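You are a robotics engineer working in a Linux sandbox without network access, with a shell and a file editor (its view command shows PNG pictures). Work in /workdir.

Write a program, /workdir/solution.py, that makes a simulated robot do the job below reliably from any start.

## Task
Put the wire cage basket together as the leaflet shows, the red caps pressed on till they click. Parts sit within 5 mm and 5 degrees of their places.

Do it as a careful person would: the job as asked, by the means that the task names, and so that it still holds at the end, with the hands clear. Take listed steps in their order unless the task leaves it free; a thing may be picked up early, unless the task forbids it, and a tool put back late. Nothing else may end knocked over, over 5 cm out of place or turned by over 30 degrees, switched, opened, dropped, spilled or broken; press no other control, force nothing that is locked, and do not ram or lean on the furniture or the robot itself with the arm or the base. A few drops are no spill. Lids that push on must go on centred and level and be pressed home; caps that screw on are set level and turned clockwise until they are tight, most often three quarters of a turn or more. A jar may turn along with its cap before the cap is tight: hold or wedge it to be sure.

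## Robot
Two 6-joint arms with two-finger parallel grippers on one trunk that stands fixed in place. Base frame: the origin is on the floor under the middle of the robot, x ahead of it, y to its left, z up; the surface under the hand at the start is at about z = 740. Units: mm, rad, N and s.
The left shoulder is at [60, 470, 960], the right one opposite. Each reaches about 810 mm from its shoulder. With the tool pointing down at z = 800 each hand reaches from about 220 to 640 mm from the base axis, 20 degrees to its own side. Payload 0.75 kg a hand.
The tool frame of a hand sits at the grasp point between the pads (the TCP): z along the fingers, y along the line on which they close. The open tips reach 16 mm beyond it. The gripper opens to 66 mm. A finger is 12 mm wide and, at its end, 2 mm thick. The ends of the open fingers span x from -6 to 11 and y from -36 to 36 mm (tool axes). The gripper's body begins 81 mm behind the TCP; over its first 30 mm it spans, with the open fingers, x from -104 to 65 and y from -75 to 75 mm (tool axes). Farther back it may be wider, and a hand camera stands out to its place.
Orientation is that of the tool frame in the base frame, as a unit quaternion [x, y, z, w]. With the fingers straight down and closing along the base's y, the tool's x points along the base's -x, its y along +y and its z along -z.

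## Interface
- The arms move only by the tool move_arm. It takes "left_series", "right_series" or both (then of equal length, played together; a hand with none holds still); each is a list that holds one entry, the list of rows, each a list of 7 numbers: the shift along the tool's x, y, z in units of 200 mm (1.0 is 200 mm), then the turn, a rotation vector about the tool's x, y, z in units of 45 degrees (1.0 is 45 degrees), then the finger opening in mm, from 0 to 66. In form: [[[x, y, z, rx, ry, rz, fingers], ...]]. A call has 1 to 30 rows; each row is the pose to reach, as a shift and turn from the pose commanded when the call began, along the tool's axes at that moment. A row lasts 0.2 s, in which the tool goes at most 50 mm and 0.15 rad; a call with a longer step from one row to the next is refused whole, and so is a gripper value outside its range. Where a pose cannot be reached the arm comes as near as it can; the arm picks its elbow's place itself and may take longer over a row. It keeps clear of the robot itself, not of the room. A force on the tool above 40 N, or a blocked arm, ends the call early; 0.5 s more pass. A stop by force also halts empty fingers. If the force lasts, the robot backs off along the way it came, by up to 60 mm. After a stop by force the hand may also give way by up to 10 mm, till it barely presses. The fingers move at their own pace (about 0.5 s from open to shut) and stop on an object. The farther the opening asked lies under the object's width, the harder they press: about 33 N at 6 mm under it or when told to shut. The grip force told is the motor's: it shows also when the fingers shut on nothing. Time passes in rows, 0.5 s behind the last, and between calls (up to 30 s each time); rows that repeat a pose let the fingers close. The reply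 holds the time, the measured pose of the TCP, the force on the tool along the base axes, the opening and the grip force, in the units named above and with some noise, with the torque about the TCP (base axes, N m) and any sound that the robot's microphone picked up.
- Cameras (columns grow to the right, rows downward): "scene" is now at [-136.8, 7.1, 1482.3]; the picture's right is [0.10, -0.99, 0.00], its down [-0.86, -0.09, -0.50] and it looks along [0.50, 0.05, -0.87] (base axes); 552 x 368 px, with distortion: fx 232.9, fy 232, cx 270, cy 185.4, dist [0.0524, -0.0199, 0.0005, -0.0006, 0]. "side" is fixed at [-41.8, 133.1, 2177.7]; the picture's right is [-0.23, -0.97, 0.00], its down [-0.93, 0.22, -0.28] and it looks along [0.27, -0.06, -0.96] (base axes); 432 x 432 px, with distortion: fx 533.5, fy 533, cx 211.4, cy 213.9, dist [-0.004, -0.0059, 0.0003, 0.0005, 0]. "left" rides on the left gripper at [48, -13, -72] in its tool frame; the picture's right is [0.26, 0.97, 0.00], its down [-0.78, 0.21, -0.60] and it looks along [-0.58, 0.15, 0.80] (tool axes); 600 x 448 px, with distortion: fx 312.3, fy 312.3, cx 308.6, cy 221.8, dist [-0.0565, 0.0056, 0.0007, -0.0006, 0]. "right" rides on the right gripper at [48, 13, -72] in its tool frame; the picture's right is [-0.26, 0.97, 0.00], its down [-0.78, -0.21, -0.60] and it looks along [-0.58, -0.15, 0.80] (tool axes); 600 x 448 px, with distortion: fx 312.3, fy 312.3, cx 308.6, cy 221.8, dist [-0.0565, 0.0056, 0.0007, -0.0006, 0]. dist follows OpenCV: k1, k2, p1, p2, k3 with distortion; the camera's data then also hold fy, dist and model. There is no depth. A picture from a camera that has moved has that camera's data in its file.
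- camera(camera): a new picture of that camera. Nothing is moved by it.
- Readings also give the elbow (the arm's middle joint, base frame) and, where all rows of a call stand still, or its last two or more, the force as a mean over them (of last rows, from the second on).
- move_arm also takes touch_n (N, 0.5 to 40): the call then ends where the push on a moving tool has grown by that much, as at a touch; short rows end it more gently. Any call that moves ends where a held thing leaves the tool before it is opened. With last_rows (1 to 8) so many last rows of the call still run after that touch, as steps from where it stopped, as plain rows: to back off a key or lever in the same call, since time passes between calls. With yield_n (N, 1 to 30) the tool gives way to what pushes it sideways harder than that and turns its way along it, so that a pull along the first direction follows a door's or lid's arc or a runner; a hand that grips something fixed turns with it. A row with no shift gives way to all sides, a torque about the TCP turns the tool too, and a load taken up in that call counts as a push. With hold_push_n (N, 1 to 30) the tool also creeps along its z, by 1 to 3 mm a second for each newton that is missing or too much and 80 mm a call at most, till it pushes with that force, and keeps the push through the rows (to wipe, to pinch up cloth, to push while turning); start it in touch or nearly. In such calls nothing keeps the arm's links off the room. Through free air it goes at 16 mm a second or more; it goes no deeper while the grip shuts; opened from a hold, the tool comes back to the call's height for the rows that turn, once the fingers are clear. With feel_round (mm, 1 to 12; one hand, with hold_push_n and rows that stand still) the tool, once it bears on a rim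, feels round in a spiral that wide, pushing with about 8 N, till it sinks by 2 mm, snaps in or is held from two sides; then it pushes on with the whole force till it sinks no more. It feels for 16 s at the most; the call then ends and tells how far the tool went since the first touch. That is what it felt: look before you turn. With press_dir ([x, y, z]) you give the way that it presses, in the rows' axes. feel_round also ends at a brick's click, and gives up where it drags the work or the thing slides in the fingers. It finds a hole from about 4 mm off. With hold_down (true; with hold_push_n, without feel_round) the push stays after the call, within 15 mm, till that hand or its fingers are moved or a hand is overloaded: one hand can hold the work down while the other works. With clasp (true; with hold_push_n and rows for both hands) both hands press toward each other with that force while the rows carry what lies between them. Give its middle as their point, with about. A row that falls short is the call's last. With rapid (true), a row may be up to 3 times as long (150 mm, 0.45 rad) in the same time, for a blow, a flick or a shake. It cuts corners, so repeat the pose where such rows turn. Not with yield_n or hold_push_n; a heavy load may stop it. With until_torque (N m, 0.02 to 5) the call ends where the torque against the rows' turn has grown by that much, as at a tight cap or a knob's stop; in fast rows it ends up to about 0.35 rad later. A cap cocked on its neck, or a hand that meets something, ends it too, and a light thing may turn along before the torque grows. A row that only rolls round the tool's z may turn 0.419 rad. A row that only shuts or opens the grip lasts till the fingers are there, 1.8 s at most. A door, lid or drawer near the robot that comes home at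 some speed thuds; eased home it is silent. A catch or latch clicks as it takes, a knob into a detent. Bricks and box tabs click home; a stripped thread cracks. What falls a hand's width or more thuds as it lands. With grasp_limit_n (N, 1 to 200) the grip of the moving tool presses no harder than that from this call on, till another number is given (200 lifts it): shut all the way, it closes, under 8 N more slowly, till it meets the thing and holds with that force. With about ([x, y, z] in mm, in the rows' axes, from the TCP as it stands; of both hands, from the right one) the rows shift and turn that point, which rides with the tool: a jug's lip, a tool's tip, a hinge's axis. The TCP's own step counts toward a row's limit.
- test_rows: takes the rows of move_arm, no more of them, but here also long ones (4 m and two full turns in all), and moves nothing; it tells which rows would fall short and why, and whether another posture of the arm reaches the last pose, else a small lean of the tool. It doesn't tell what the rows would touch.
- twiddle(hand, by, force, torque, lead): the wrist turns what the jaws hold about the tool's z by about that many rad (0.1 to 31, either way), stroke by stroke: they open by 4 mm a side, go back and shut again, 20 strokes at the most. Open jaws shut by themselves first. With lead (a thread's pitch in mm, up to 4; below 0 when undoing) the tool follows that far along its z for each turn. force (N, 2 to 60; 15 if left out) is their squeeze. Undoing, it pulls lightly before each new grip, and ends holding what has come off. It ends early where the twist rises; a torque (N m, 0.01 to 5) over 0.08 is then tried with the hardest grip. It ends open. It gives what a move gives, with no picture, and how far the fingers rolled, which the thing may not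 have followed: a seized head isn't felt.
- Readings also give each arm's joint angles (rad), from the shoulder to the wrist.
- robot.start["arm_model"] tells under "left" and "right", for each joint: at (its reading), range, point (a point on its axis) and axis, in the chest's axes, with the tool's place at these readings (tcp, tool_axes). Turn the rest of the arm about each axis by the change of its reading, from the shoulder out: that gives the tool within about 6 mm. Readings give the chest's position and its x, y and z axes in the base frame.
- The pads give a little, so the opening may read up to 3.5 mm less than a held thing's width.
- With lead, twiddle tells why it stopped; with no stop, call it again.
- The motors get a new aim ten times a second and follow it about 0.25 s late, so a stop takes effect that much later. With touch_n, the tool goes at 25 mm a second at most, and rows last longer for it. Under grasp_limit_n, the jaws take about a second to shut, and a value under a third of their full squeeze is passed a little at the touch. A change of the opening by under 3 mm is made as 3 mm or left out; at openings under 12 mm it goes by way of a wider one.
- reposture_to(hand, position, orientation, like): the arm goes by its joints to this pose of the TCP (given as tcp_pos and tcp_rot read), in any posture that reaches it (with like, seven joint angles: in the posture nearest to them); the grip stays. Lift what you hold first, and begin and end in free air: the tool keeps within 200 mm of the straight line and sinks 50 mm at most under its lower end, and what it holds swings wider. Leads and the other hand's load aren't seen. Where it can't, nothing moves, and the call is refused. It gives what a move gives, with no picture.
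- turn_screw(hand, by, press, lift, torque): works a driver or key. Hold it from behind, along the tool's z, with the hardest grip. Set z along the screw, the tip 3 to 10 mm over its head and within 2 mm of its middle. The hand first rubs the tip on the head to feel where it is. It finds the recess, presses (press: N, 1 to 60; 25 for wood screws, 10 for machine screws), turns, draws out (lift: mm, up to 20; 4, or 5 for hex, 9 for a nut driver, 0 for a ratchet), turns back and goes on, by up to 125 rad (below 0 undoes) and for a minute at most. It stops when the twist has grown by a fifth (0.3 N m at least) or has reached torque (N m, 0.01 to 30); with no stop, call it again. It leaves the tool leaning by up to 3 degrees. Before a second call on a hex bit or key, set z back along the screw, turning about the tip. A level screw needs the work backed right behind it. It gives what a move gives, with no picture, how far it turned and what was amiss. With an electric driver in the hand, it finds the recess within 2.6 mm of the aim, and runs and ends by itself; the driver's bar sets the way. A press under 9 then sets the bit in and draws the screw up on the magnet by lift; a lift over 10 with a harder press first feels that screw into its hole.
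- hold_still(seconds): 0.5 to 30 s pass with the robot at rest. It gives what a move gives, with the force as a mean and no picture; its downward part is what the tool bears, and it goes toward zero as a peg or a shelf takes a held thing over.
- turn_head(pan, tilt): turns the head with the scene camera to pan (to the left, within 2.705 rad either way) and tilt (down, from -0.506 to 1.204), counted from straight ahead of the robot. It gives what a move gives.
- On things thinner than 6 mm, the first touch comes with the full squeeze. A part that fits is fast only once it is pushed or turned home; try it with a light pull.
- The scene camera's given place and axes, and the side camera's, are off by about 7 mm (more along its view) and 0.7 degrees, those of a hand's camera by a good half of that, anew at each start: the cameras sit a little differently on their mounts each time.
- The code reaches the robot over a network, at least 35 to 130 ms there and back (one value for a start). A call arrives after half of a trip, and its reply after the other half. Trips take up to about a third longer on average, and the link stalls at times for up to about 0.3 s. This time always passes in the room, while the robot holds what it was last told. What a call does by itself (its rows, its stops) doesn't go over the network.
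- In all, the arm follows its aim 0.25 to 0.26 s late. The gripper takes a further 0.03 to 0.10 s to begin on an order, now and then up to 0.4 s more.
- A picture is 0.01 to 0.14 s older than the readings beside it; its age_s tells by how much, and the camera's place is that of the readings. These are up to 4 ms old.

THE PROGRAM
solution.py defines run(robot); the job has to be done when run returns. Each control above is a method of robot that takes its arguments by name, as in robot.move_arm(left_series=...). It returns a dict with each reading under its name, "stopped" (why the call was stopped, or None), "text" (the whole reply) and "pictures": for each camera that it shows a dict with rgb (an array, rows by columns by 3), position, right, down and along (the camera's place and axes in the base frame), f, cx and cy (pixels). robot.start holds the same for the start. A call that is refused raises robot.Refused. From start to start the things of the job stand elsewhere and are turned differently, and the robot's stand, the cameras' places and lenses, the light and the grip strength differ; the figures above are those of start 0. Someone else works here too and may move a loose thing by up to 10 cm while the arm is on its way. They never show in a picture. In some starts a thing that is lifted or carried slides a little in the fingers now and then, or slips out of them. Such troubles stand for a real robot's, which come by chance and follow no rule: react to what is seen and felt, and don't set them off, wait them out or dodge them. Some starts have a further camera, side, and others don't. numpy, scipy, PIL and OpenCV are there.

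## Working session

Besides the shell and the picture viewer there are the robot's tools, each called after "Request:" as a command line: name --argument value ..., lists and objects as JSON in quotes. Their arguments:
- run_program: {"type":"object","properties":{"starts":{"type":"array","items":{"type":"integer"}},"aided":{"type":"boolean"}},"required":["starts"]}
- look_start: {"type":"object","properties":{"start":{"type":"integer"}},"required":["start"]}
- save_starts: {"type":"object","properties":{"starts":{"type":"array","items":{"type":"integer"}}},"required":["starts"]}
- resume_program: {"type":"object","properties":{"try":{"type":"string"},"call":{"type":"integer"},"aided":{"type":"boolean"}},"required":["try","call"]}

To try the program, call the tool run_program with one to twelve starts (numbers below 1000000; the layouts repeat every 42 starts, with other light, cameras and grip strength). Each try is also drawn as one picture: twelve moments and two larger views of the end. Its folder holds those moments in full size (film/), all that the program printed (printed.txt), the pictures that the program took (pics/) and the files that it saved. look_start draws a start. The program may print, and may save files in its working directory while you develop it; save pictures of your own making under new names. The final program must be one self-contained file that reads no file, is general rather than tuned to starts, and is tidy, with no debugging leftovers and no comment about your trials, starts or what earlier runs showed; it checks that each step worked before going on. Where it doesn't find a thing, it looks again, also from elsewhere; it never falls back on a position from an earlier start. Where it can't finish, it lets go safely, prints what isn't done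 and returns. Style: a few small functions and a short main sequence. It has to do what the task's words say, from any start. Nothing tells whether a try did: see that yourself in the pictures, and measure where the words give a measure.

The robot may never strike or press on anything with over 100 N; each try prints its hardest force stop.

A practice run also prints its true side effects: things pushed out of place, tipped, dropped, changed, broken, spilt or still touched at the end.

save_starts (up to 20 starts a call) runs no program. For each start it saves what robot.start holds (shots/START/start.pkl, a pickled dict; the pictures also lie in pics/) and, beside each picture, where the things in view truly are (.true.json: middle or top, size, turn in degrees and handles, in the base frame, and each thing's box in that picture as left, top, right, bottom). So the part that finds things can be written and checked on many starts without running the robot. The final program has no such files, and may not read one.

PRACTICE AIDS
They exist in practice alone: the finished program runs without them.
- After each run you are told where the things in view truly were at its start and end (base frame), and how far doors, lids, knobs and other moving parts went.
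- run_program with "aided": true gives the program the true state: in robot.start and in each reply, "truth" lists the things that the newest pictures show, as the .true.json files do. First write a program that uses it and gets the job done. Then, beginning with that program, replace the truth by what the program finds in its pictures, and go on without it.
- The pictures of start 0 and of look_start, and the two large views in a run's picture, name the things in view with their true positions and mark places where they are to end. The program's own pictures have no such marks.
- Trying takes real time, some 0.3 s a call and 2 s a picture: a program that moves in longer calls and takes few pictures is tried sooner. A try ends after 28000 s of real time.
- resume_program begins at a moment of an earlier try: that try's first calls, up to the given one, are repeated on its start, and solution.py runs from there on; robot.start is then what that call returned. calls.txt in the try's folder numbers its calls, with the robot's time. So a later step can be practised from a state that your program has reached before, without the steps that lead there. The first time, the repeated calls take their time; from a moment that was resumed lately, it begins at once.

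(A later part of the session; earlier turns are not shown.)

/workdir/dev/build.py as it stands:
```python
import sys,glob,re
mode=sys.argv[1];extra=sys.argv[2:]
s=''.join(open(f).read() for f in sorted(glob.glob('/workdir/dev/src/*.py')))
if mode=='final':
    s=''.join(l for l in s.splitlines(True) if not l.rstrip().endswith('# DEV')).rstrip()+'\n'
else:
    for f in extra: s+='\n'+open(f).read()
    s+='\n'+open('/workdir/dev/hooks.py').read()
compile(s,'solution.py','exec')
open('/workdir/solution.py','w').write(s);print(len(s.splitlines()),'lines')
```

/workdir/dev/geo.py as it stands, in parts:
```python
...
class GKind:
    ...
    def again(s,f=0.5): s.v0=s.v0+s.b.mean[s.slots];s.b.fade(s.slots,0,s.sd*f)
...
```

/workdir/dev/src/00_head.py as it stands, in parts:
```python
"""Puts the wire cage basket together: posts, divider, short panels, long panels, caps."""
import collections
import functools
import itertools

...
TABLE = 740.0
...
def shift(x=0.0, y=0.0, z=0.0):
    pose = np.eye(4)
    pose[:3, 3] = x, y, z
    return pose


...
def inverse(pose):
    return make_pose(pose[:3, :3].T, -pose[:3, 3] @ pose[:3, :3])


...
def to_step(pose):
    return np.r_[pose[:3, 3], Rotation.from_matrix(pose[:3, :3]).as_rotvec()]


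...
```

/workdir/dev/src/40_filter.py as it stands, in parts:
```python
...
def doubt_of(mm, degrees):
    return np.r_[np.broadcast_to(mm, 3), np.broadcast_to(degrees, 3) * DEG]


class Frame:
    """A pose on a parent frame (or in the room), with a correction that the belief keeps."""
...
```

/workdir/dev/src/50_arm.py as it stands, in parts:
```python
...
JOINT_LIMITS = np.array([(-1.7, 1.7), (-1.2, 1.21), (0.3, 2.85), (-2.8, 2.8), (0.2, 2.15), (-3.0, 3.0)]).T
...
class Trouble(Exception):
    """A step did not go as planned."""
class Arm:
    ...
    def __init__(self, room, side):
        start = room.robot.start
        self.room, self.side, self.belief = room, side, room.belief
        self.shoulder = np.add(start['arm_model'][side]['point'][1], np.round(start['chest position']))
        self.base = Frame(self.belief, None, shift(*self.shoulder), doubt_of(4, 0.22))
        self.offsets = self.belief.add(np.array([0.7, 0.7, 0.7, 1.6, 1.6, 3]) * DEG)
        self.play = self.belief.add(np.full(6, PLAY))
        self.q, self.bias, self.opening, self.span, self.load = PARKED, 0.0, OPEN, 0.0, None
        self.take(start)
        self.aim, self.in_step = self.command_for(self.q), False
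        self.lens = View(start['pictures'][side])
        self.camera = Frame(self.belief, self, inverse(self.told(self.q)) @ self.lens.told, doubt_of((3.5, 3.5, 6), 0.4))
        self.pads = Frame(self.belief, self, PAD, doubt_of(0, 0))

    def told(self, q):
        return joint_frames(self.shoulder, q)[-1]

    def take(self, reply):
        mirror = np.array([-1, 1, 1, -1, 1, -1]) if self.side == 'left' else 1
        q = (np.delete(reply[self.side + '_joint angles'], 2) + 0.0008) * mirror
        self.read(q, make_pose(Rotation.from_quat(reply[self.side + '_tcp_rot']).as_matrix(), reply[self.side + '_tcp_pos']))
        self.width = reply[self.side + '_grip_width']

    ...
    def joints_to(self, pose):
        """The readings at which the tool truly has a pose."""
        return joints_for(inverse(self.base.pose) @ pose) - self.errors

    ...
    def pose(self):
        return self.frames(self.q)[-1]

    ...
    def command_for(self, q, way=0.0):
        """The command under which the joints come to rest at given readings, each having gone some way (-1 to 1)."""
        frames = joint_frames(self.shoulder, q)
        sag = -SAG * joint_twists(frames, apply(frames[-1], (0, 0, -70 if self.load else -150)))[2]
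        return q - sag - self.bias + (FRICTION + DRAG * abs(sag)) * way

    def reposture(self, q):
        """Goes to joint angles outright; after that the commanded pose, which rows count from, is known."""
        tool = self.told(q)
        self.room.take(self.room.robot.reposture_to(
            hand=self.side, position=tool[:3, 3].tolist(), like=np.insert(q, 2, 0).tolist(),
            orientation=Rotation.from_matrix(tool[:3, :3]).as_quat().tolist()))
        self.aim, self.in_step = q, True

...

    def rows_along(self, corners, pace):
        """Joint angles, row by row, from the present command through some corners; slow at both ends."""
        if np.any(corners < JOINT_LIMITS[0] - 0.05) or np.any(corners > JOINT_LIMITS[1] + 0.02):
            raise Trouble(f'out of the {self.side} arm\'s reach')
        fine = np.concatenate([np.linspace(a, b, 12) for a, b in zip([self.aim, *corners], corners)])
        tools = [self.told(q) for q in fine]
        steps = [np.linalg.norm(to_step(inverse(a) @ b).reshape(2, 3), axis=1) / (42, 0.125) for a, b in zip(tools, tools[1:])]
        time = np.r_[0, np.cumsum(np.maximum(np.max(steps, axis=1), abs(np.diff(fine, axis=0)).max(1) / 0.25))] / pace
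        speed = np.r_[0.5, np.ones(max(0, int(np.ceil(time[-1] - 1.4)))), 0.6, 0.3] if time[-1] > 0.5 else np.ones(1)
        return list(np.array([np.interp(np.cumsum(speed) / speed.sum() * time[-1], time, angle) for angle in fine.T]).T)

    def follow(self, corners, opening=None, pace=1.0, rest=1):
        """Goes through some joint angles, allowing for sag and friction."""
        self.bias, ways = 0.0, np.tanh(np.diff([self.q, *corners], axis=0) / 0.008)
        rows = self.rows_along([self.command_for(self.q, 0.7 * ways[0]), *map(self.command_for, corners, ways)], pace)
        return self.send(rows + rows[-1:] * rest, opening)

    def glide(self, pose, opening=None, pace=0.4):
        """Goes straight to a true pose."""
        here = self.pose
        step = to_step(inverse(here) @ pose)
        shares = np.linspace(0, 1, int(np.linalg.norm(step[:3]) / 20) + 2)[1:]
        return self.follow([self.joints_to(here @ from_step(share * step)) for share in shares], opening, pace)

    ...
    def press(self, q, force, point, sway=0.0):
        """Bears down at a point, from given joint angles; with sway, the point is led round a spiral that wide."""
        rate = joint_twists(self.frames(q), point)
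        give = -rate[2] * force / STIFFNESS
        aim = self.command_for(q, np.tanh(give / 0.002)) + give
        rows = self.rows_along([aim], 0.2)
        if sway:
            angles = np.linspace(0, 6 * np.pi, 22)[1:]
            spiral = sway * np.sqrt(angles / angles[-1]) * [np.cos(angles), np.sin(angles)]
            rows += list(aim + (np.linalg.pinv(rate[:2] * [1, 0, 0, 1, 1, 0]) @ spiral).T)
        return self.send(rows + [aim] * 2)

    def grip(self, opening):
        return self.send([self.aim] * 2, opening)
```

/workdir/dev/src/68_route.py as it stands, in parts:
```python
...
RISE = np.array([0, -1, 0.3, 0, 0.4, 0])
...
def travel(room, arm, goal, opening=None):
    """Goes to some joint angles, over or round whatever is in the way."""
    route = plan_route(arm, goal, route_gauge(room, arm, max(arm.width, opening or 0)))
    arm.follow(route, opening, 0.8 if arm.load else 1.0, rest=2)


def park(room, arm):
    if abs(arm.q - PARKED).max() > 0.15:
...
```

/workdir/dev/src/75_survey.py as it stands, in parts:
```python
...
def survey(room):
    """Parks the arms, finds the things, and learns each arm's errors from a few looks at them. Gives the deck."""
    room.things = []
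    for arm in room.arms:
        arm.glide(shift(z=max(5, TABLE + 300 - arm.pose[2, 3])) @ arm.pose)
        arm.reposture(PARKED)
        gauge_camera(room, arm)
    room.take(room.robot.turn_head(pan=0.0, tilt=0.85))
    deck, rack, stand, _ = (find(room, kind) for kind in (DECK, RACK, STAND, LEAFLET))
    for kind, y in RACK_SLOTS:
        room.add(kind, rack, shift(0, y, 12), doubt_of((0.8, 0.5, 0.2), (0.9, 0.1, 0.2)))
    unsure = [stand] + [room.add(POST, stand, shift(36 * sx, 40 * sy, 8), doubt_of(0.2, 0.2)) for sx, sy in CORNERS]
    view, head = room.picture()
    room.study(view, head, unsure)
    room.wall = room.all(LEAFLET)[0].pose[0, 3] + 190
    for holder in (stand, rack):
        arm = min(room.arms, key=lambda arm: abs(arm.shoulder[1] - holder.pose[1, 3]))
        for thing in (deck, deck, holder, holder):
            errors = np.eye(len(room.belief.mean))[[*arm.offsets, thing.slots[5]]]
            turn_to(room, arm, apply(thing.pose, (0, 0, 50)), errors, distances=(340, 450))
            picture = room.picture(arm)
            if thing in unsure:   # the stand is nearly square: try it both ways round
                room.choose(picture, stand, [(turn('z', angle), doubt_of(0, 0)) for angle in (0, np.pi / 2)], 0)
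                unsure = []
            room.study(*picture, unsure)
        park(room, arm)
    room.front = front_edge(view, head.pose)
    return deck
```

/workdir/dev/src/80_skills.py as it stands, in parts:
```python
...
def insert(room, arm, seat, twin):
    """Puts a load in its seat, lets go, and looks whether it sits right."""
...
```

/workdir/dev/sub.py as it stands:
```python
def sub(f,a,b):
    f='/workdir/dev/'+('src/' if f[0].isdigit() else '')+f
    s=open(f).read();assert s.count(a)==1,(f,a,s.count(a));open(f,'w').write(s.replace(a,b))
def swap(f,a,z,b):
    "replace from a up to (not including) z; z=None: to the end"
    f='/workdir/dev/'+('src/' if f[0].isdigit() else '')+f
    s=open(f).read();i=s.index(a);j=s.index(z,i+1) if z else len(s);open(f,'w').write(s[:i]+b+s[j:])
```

```bash
cd /workdir/dev; export OMP_NUM_THREADS=1 OPENBLAS_NUM_THREADS=1; PYTHONPATH=. python3 - <<'E'
from sub import *
sub('50_arm.py',"""        self.base = Frame(self.belief, None, shift(*self.shoulder)""","""        self.mirror = np.array([-1, 1, 1, -1, 1, -1]) if side == 'left' else 1
        self.base = Frame(self.belief, None, shift(*self.shoulder)""")
sub('50_arm.py',"""        mirror = np.array([-1, 1, 1, -1, 1, -1]) if self.side == 'left' else 1
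        q = (np.delete(reply[self.side + '_joint angles'], 2) + 0.0008) * mirror""","""        q = (np.delete(reply[self.side + '_joint angles'], 2) + 0.0008) * self.mirror""")
swap('50_arm.py',"    def reposture(self, q):","    def rows_along",'''    def halt(self, reason):
        """Notes that the arm is not where it was told to go."""
        self.aim, self.in_step = self.command_for(self.q), False
        raise Trouble(f'the {self.side} arm was stopped: {reason}')

    def went(self, aim, reply):
        self.aim = aim
        self.room.take(reply)
        if reply['stopped'] or 'out of reach' in reply['text']:
            self.halt(reply['stopped'] or 'out of reach')

    def reposture(self, q):
        """Goes to joint angles outright; after that the commanded pose, which rows count from, is known."""
        tool = self.told(q)
        self.went(q, self.room.robot.reposture_to(
            hand=self.side, position=tool[:3, 3].tolist(), like=np.insert(q * self.mirror, 2, 0).tolist(),
            orientation=Rotation.from_matrix(tool[:3, :3]).as_quat().tolist()))
        self.in_step = True

    def get_in_step(self):
        """After a stop, makes the commanded pose known again."""
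        if not self.in_step:
            with contextlib.suppress(self.room.robot.Refused):
                self.reposture(self.aim)

    def send(self, aims, opening=None):
        """Commands a series of joint angles, one a row."""
        self.opening = float(self.opening if opening is None else opening)
        for first in range(0, len(aims), 30):
            start, chunk = inverse(self.told(self.aim)), aims[first:first + 30]
            rows = [(to_step(start @ self.told(q)) / doubt_of(200, 45)).tolist() + [self.opening] for q in chunk]
            self.went(chunk[-1], self.room.robot.move_arm(**{self.side + '_series': [rows]}))

''')
sub('50_arm.py',"if np.any(corners < JOINT_LIMITS[0] - 0.05) or np.any(corners > JOINT_LIMITS[1] + 0.02):","if np.any(corners[-1] < JOINT_LIMITS[0] - 0.05) or np.any(corners[-1] > JOINT_LIMITS[1] + 0.02):")
sub('50_arm.py',"return self.send(rows + rows[-1:] * rest, opening)","self.send(rows + rows[-1:] * rest, opening)")
sub('50_arm.py',"return self.follow([self.joints_to(here","self.follow([self.joints_to(here")
sub('50_arm.py',"return self.send(rows + [aim] * 2)","self.send(rows + [aim] * 2)")
sub('50_arm.py',"return self.send([self.aim] * 2, opening)","self.send([self.aim] * 2, opening)")
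sub('00_head.py',"import collections\n","import collections\nimport contextlib\n")
sub('68_route.py',"""0.8 if arm.load else 1.0, rest=2)
""","""0.8 if arm.load else 1.0, rest=2)
    if abs(arm.q - goal).max() > 0.06:
        arm.halt('it is held up')
""")
sub('75_survey.py',"        arm.glide(shift(z=max(5, TABLE + 300 - arm.pose[2, 3])) @ arm.pose)\n","        arm.follow([arm.q + 0.15 * RISE])\n")
E
grep -n "= *\(self\|arm\)\.\(send\|follow\|glide\|press\|grip\)" src/*.py; cat ex11.py; cat src/25_things.py | sed -n 1,191p
```

```text
_R=np.random.default_rng();_D={'due':False}
_send=Arm.send
def _dropping(arm,aims,opening=None):
    if _D['due'] and arm.load and len(aims)>8:
        _D['due']=False;k=int(_R.uniform(1,len(aims)-3))
        _send(arm,aims[:k],opening);note('FORCED',arm.load.pose[:3,3]);arm.grip(50);arm.grip(0);raise Trouble('forced drop')
    return _send(arm,aims,opening)
Arm.send=_dropping
STEPS_A_PART=10
def run(robot):
    room=Room(robot);deck=get_ready(room)
    def do(seat):
        _D['due']=_R.random()<0.55
        try: fill(room,seat)
        except room.troubles as trouble:
            note('TROUBLE GAVE UP',trouble);load=[a.load for a in room.arms if a.load];give_up(room,trouble);room.lost=None
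            if seat.kind is POST: raise
            for p in load: room.things.remove(p)
            for p in room.all(seat.kind):
                if p.parent is deck and p not in room.seated.values(): room.seated[seat]=p
    for seat in frame_seats(deck): do(seat)
    for seat in cap_seats(room.all(POST)): do(seat)
    note('DONE')


def box_points(box, spacing):
    """Points all over the surface of a box (x0, x1, y0, y1, z0, z1)."""
    box = np.reshape(box, (3, 2))
    grid = np.array(list(itertools.product(*(np.linspace(a, b, int((b - a) / spacing) + 2) for a, b in box))))
    return grid[np.any(grid[:, :, None] == box, axis=(1, 2))]


class Boxes:
    """Boxes to keep clear of, given as pairs of a pose and the boxes in its frame."""

    def __init__(self, placed):
        pairs = [(inverse(pose), box) for pose, boxes in placed for box in np.reshape(boxes, (-1, 3, 2))]
        self.axes = np.float32([pose[:3, :3] for pose, box in pairs])
        self.middle = np.float32([box.mean(1) - pose[:3, 3] for pose, box in pairs])[..., None]
        self.half = np.float32([np.diff(box) / 2 for pose, box in pairs])

    def gaps(self, points):
        """How far some points stay clear of each box."""
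        return (abs(self.axes @ np.float32(points).T - self.middle) - self.half).max(1).min(1)

    def clearance(self, points):
        return self.gaps(points).min()


# ---------------------------------------------------------------- the hand

PAD = shift(2.5, 0, 7)   # the middle of the pads in the tool frame
HAND_BULK = [(-26, 20, -77, 77, -104, -79), (-114, 22, -25, 25, -142, -94), (20, 68, -24, 24, -100, -76),
             (-38, 38, -38, 38, -230, -140)]
HAND_POINTS = np.concatenate([box_points(box, 24) for box in HAND_BULK])
FINGER_RINGS = [rectangle(-3, 8, 0, 2, 16.5), rectangle(-17, 19, 1.5, 17, -20), rectangle(-31, 28, 4, 28, -50),
                rectangle(-27, 25, 4, 28, -80)]
FINGER_POINTS = np.concatenate([np.linspace(a, b, 4) for a, b in zip(FINGER_RINGS, FINGER_RINGS[1:])]).reshape(-1, 3)


def on_fingers(points, width):
    return [(np.array(points) + [0, width / 2, 0]) * [1, side, 1] for side in (-1, 1)]


@functools.lru_cache(32)
def hand_points(width):
    return np.concatenate([HAND_POINTS, *on_fingers(FINGER_POINTS, width)])


@functools.lru_cache(32)
def hand_bulk(width):
    slices = [finger[k:k + 8] for finger in on_fingers(FINGER_POINTS, width) for k in (0, 4, 8, 16, 20)]
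    slices += on_fingers(FINGER_POINTS[24:], width)
    return HAND_BULK + [np.c_[piece.min(0), piece.max(0)].ravel() for piece in slices]


@functools.cache
def finger_shape(width, outline=False):
    """The fingers at an opening: with the edges that the hand's camera sees, or as a screen only."""
    shape, tip = Shape(), [[-2.5, 0, 16.5], [7.55, 0, 16.55], [7.55, 1.55, 16.55], [-2.5, 1.55, 16.5]]
    root = ([[-26.1, 6.55, -49.5], [18.6, 1.55, -19.5], [14.55, 17.85, -19.5], [-20.2, 19.95, -49.5]] if outline
            else [[-31, 6.5, -62], [19, 1.5, -20], [21, 32, -50], [-31, 30, -62]])
    knuckle = [[(x, y, z) for x, z in ((11, -31), (22, -36), (26, -43), (28, -52), (25, -80), (11, -80))] for y in (4, 29)]
    for rings in on_fingers([tip, root], width):
        shape.solid(*rings, tone=BLACK if outline else None)
        shape.edges = np.r_[shape.edges[:-8], shape.edges[-4:]]
    for rings in on_fingers(knuckle, width):
        shape.solid(*rings, tone=None)
    return shape


def grasp_at(point, yaw, tilt, roll=0):
    """The tool's pose with the pads at a point: pointing down, but for a tilt about the line on which they close
    and a roll of that line."""
    return shift(*point) @ turn('z', yaw * DEG) @ turn('x', roll * DEG) @ turn('y', np.pi - tilt * DEG) @ inverse(PAD)


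# ---------------------------------------------------------------- the things

DECK_TOP, CLIP_TOP, TENON, POST_TOP, STUD_TOP, CAP_TOP = 32.0, 68.0, 22.0, 147.0, 155.0, 18.0
SOCKET_X, SOCKET_Y, PLATE = 128.0, 88.0, 31.0
CORNERS = list(itertools.product((-1, 1), repeat=2))


class Kind:
    """A sort of thing: its shapes from near and far, its bulk as boxes, and its grasps, each with a cost.

    Its twins are the turns that leave it the same.
    """

    def __init__(self, name, near, bulk, far=None, width=0, twins=2, grasps=()):
        self.name, self.near, self.far, self.width = name, near, far or near, width
        self.bulk = np.reshape(bulk, (-1, 3, 2)).astype(float)
        self.middle = self.bulk[0].mean(1)
        self.feet = np.outer(self.bulk[0, 0], (twins <= 4, 0, 0))   # the ends of its lower edge; a round thing's centre
        self.twins = [turn('z', 2 * np.pi * k / twins) for k in range(twins)]
        self.points = box_points(self.bulk[0], 16)
        own = Boxes([(np.eye(4), bulk)])
        self.grasps = [(grasp, cost) for grasp, cost in grasps if own.clearance(apply(grasp, HAND_POINTS)) > 5]

    def width_at(self, grasp):
        """How wide it is between the pads: a panel's plate can also be taken from edge to edge."""
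        by_edges = self in PANELS and abs(grasp[2, 1]) > 0.9 and abs(self.bulk[0, 2, 1] - PLATE / 2 - grasp[2, 3]) < 7
        return PLATE if by_edges else self.width

    def up_at(self, grasp):
        """Which of its axes should point up in a grasp: a panel should hang from the edge that is held."""
        out = ((grasp @ PAD)[:3, 3] - self.middle) / np.ptp(self.bulk[0], axis=1) * [1, 0, 1]
        return np.sign(out) * (abs(out) == abs(out).max()) if self in PANELS else np.eye(3)[2]

    def shape_from(self, mm_per_pixel):
        return self.near if mm_per_pixel < 1.7 else self.far


def deck_kind():
    shape = Shape().box(-150, 150, -110, 110, 0, DECK_TOP, BLACK)
    for sx, sy in CORNERS:
        shape.patch(rectangle(-8.2, 8.2, -8.2, 8.2, DECK_TOP) + [sx * SOCKET_X, sy * SOCKET_Y, 0], DARKER)
        cheek = ((3.5, DECK_TOP), (3.5, 59), (7.3, CLIP_TOP))
        shape.solid(*(rectangle(x, 8.3, 59, 81, z) * [sx, sy, 1] for x, z in cheek), tone=DARKER)
    for x in (-95, -70, -45, 45, 70, 95):
        shape.patch(rectangle(x - 5.7, x + 5.7, -59.9, 59.9, DECK_TOP + 0.8), LIGHTER)
    bulk = [(-150, 150, -110, 110, 0, DECK_TOP), (-9, 9, 59, 81, 0, CLIP_TOP), (-9, 9, -81, -59, 0, CLIP_TOP)]
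    grasps = [(grasp_at((0, y, 52), 90, tilt), (tilt / 40) ** 2) for y in (-70, 70) for tilt in range(-50, 51, 10)]
    return Kind('deck', shape, bulk, None, 17, 2, grasps)


def post_kind():
    near = Shape().box(-6, 6, -6, 6, TENON, POST_TOP).box(-6.5, 6.5, -6.5, 6.5, 0, TENON + 1)
    near.solid(circle(3.8, POST_TOP, 8), circle(3.8, STUD_TOP, 8), tone=None)
    for sx, sy in CORNERS:
        near.solid(*(rectangle(w, 14, w, 14, z) * [sx, sy, 1] for w, z in ((3.65, TENON), (3.65, 140), (6.1, POST_TOP))))
    far = Shape().box(-14, 14, -14, 14, TENON, POST_TOP).box(-6.5, 6.5, -6.5, 6.5, 0, TENON + 1)
    grasps = [(grasp_at((0, 0, z), 0, tilt), ((tilt - 20) / 50) ** 2 + ((z - 80) / 32) ** 2)
              for z in (125, 100, 75, 50) for tilt in range(-130, 131, 10)]
    return Kind('post', near, (-14, 14, -14, 14, 0, STUD_TOP), far, 28, 4, grasps)


def panel_grasps(length, height, cell_middles):
    """By the plate's faces; by the top wire; and, for a fallen panel, by the plate's edges or the other outer wires."""
    end, top, centre = length / 2 - 2.5, height - 2.5, min(cell_middles, key=abs)
    grasps = [(grasp_at((0, 0, height - 14), 0, tilt), (tilt / 45) ** 2) for tilt in range(-64, 65, 8)]
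    grasps += [(grasp_at((18 * side, 0, height - 12), 0, -side * tilt), 0.5 + (tilt / 45) ** 2)
               for side in (-1, 1) for tilt in range(-24, 81, 8)]
    for x, roll in itertools.product(cell_middles, range(-72, 73, 12)):
        lever = abs(x) * np.cos(roll * DEG) * length * height / 30000   # how hard its weight twists it between the pads
        price = 2 + (lever / 27) ** 4 + (roll / 50) ** 2
        grasps += [(grasp_at((x - 8 * np.sin(tilt * DEG), 0, top), 0, tilt, roll), price + (tilt / 40) ** 2)
                   for tilt in range(-36, 37, 12) if 40 < abs(x) < 70 and lever < 41]
    grasps += [(grasp_at((centre, 0, height - PLATE / 2), 0, tilt, roll) @ shift(z=-11 - abs(tilt) / 10), 22 + abs(tilt) / 5)
               for roll in (-90, 90) for tilt in range(-30, 31, 15)]
    grasps += [(shift(x, 0, z) @ turn('y', angle * DEG) @ grasp_at((0, 0, 0), 0, tilt, roll), 20 + np.hypot(tilt, roll) / 30)
               for angle, x, z in ((90, end, height / 2), (180, centre, 2.5), (270, -end, height / 2))
               for roll in range(-75, 76, 25) for tilt in (-20, 0, 20)]
    return grasps


def panel_kind(name, length, height, cells):
    shape, end = Shape().box(-26, 26, -3, 3, height - PLATE, height), length / 2 - 2.5
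    for k, x in enumerate(np.linspace(-end, end, cells + 1)):
        shape.wire((x, 0, 9), (x, 0, height - 9), 1.5 if k % cells else 2.5, (30, 0, 0))
    for k, z in enumerate(np.linspace(2.5, height - 2.5, 4)):
        shape.wire((6 - end, 0, z), (end - 6, 0, z), 1.5 if k % 3 else 2.5, (0, 0, 40 if k < 3 else 200))
    grasps = panel_grasps(length, height, np.linspace(-end, end, 2 * cells + 1)[1::2])
    return Kind(name, shape, (-length / 2, length / 2, -3, 3, 0, height), None, 6, 2, grasps)


def cap_kind():
    shape = Shape().solid(circle(17.4, 0), circle(17.4, 16.3), tone=RED)
    grasps = [(grasp_at((0, 0, 13), 0, tilt), (tilt / 50) ** 2) for tilt in range(-175, 181, 5)]
    grasps += [(grasp_at((0, 0, 13), 0, side * tilt) @ shift(z=-4), 6) for side in (-1, 1) for tilt in range(12, 55, 3)]
    return Kind('cap', shape, (-17, 17, -17, 17, 0, CAP_TOP), None, 35, 48, grasps)


def leaflet_kind():
    shape, sheet = Shape(), shift(0, 0, 5.5) @ turn('x', 60 * DEG)
    shape.patch(apply(sheet, rectangle(-210, 210, 0, 300, 0)), ANY)
    shape.solid(*(apply(sheet, rectangle(-210, 210, 0, 300, z)) for z in (-3, -1)), tone=None)
    shape.patch(apply(sheet, rectangle(106, 197, 31, 97, 0)), BLACK)
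    shape.patch(apply(sheet, [(-197, 187, 0), (-166, 215, 0), (-105, 191, 0), (-138, 164, 0)]), BLACK)
    return Kind('leaflet', shape, [(-215, 215, z * 0.57 - 5, 195, 0, z + 55) for z in range(0, 260, 54)], twins=1)


DECK, POST, CAP, LEAFLET = deck_kind(), post_kind(), cap_kind(), leaflet_kind()
DIVIDER = panel_kind('divider', 156, 96, 5)
SHORT, LONG = panel_kind('short panel', 162, 123, 5), panel_kind('long panel', 242, 123, 8)
PANELS = DIVIDER, SHORT, LONG
STAND = Kind('post stand', Shape().box(-62, 62, -66, 66, 0, 30, DARKER), (-62, 62, -66, 66, 0, 30))
RACK_SLOTS = list(zip((DIVIDER, SHORT, SHORT, LONG, LONG), range(-130, 131, 65)))
RACK_CLIPS = [(x - 12, x + 12, y - 9, y + 9, 0, 50) for kind, y in RACK_SLOTS for x in kind.bulk[0, 0] * 0.94]
RACK = Kind('panel rack', Shape().box(-127, 127, -145, 145, 0, 12, DARKER), [(-127, 127, -145, 145, 0, 12)] + RACK_CLIPS, twins=1)
for clip in RACK_CLIPS:
    RACK.near.box(*clip, tone=None)
```

```bash
cd /workdir/dev; export OMP_NUM_THREADS=1 OPENBLAS_NUM_THREADS=1; python3 dry.py 3; python3 build.py dev
```

```text
3  p7H p0(t5) p0 p0(t7) d1 s0 s7H l7w l1 c9 c11 c9 c13 | 711s cpu107
1966 lines
```

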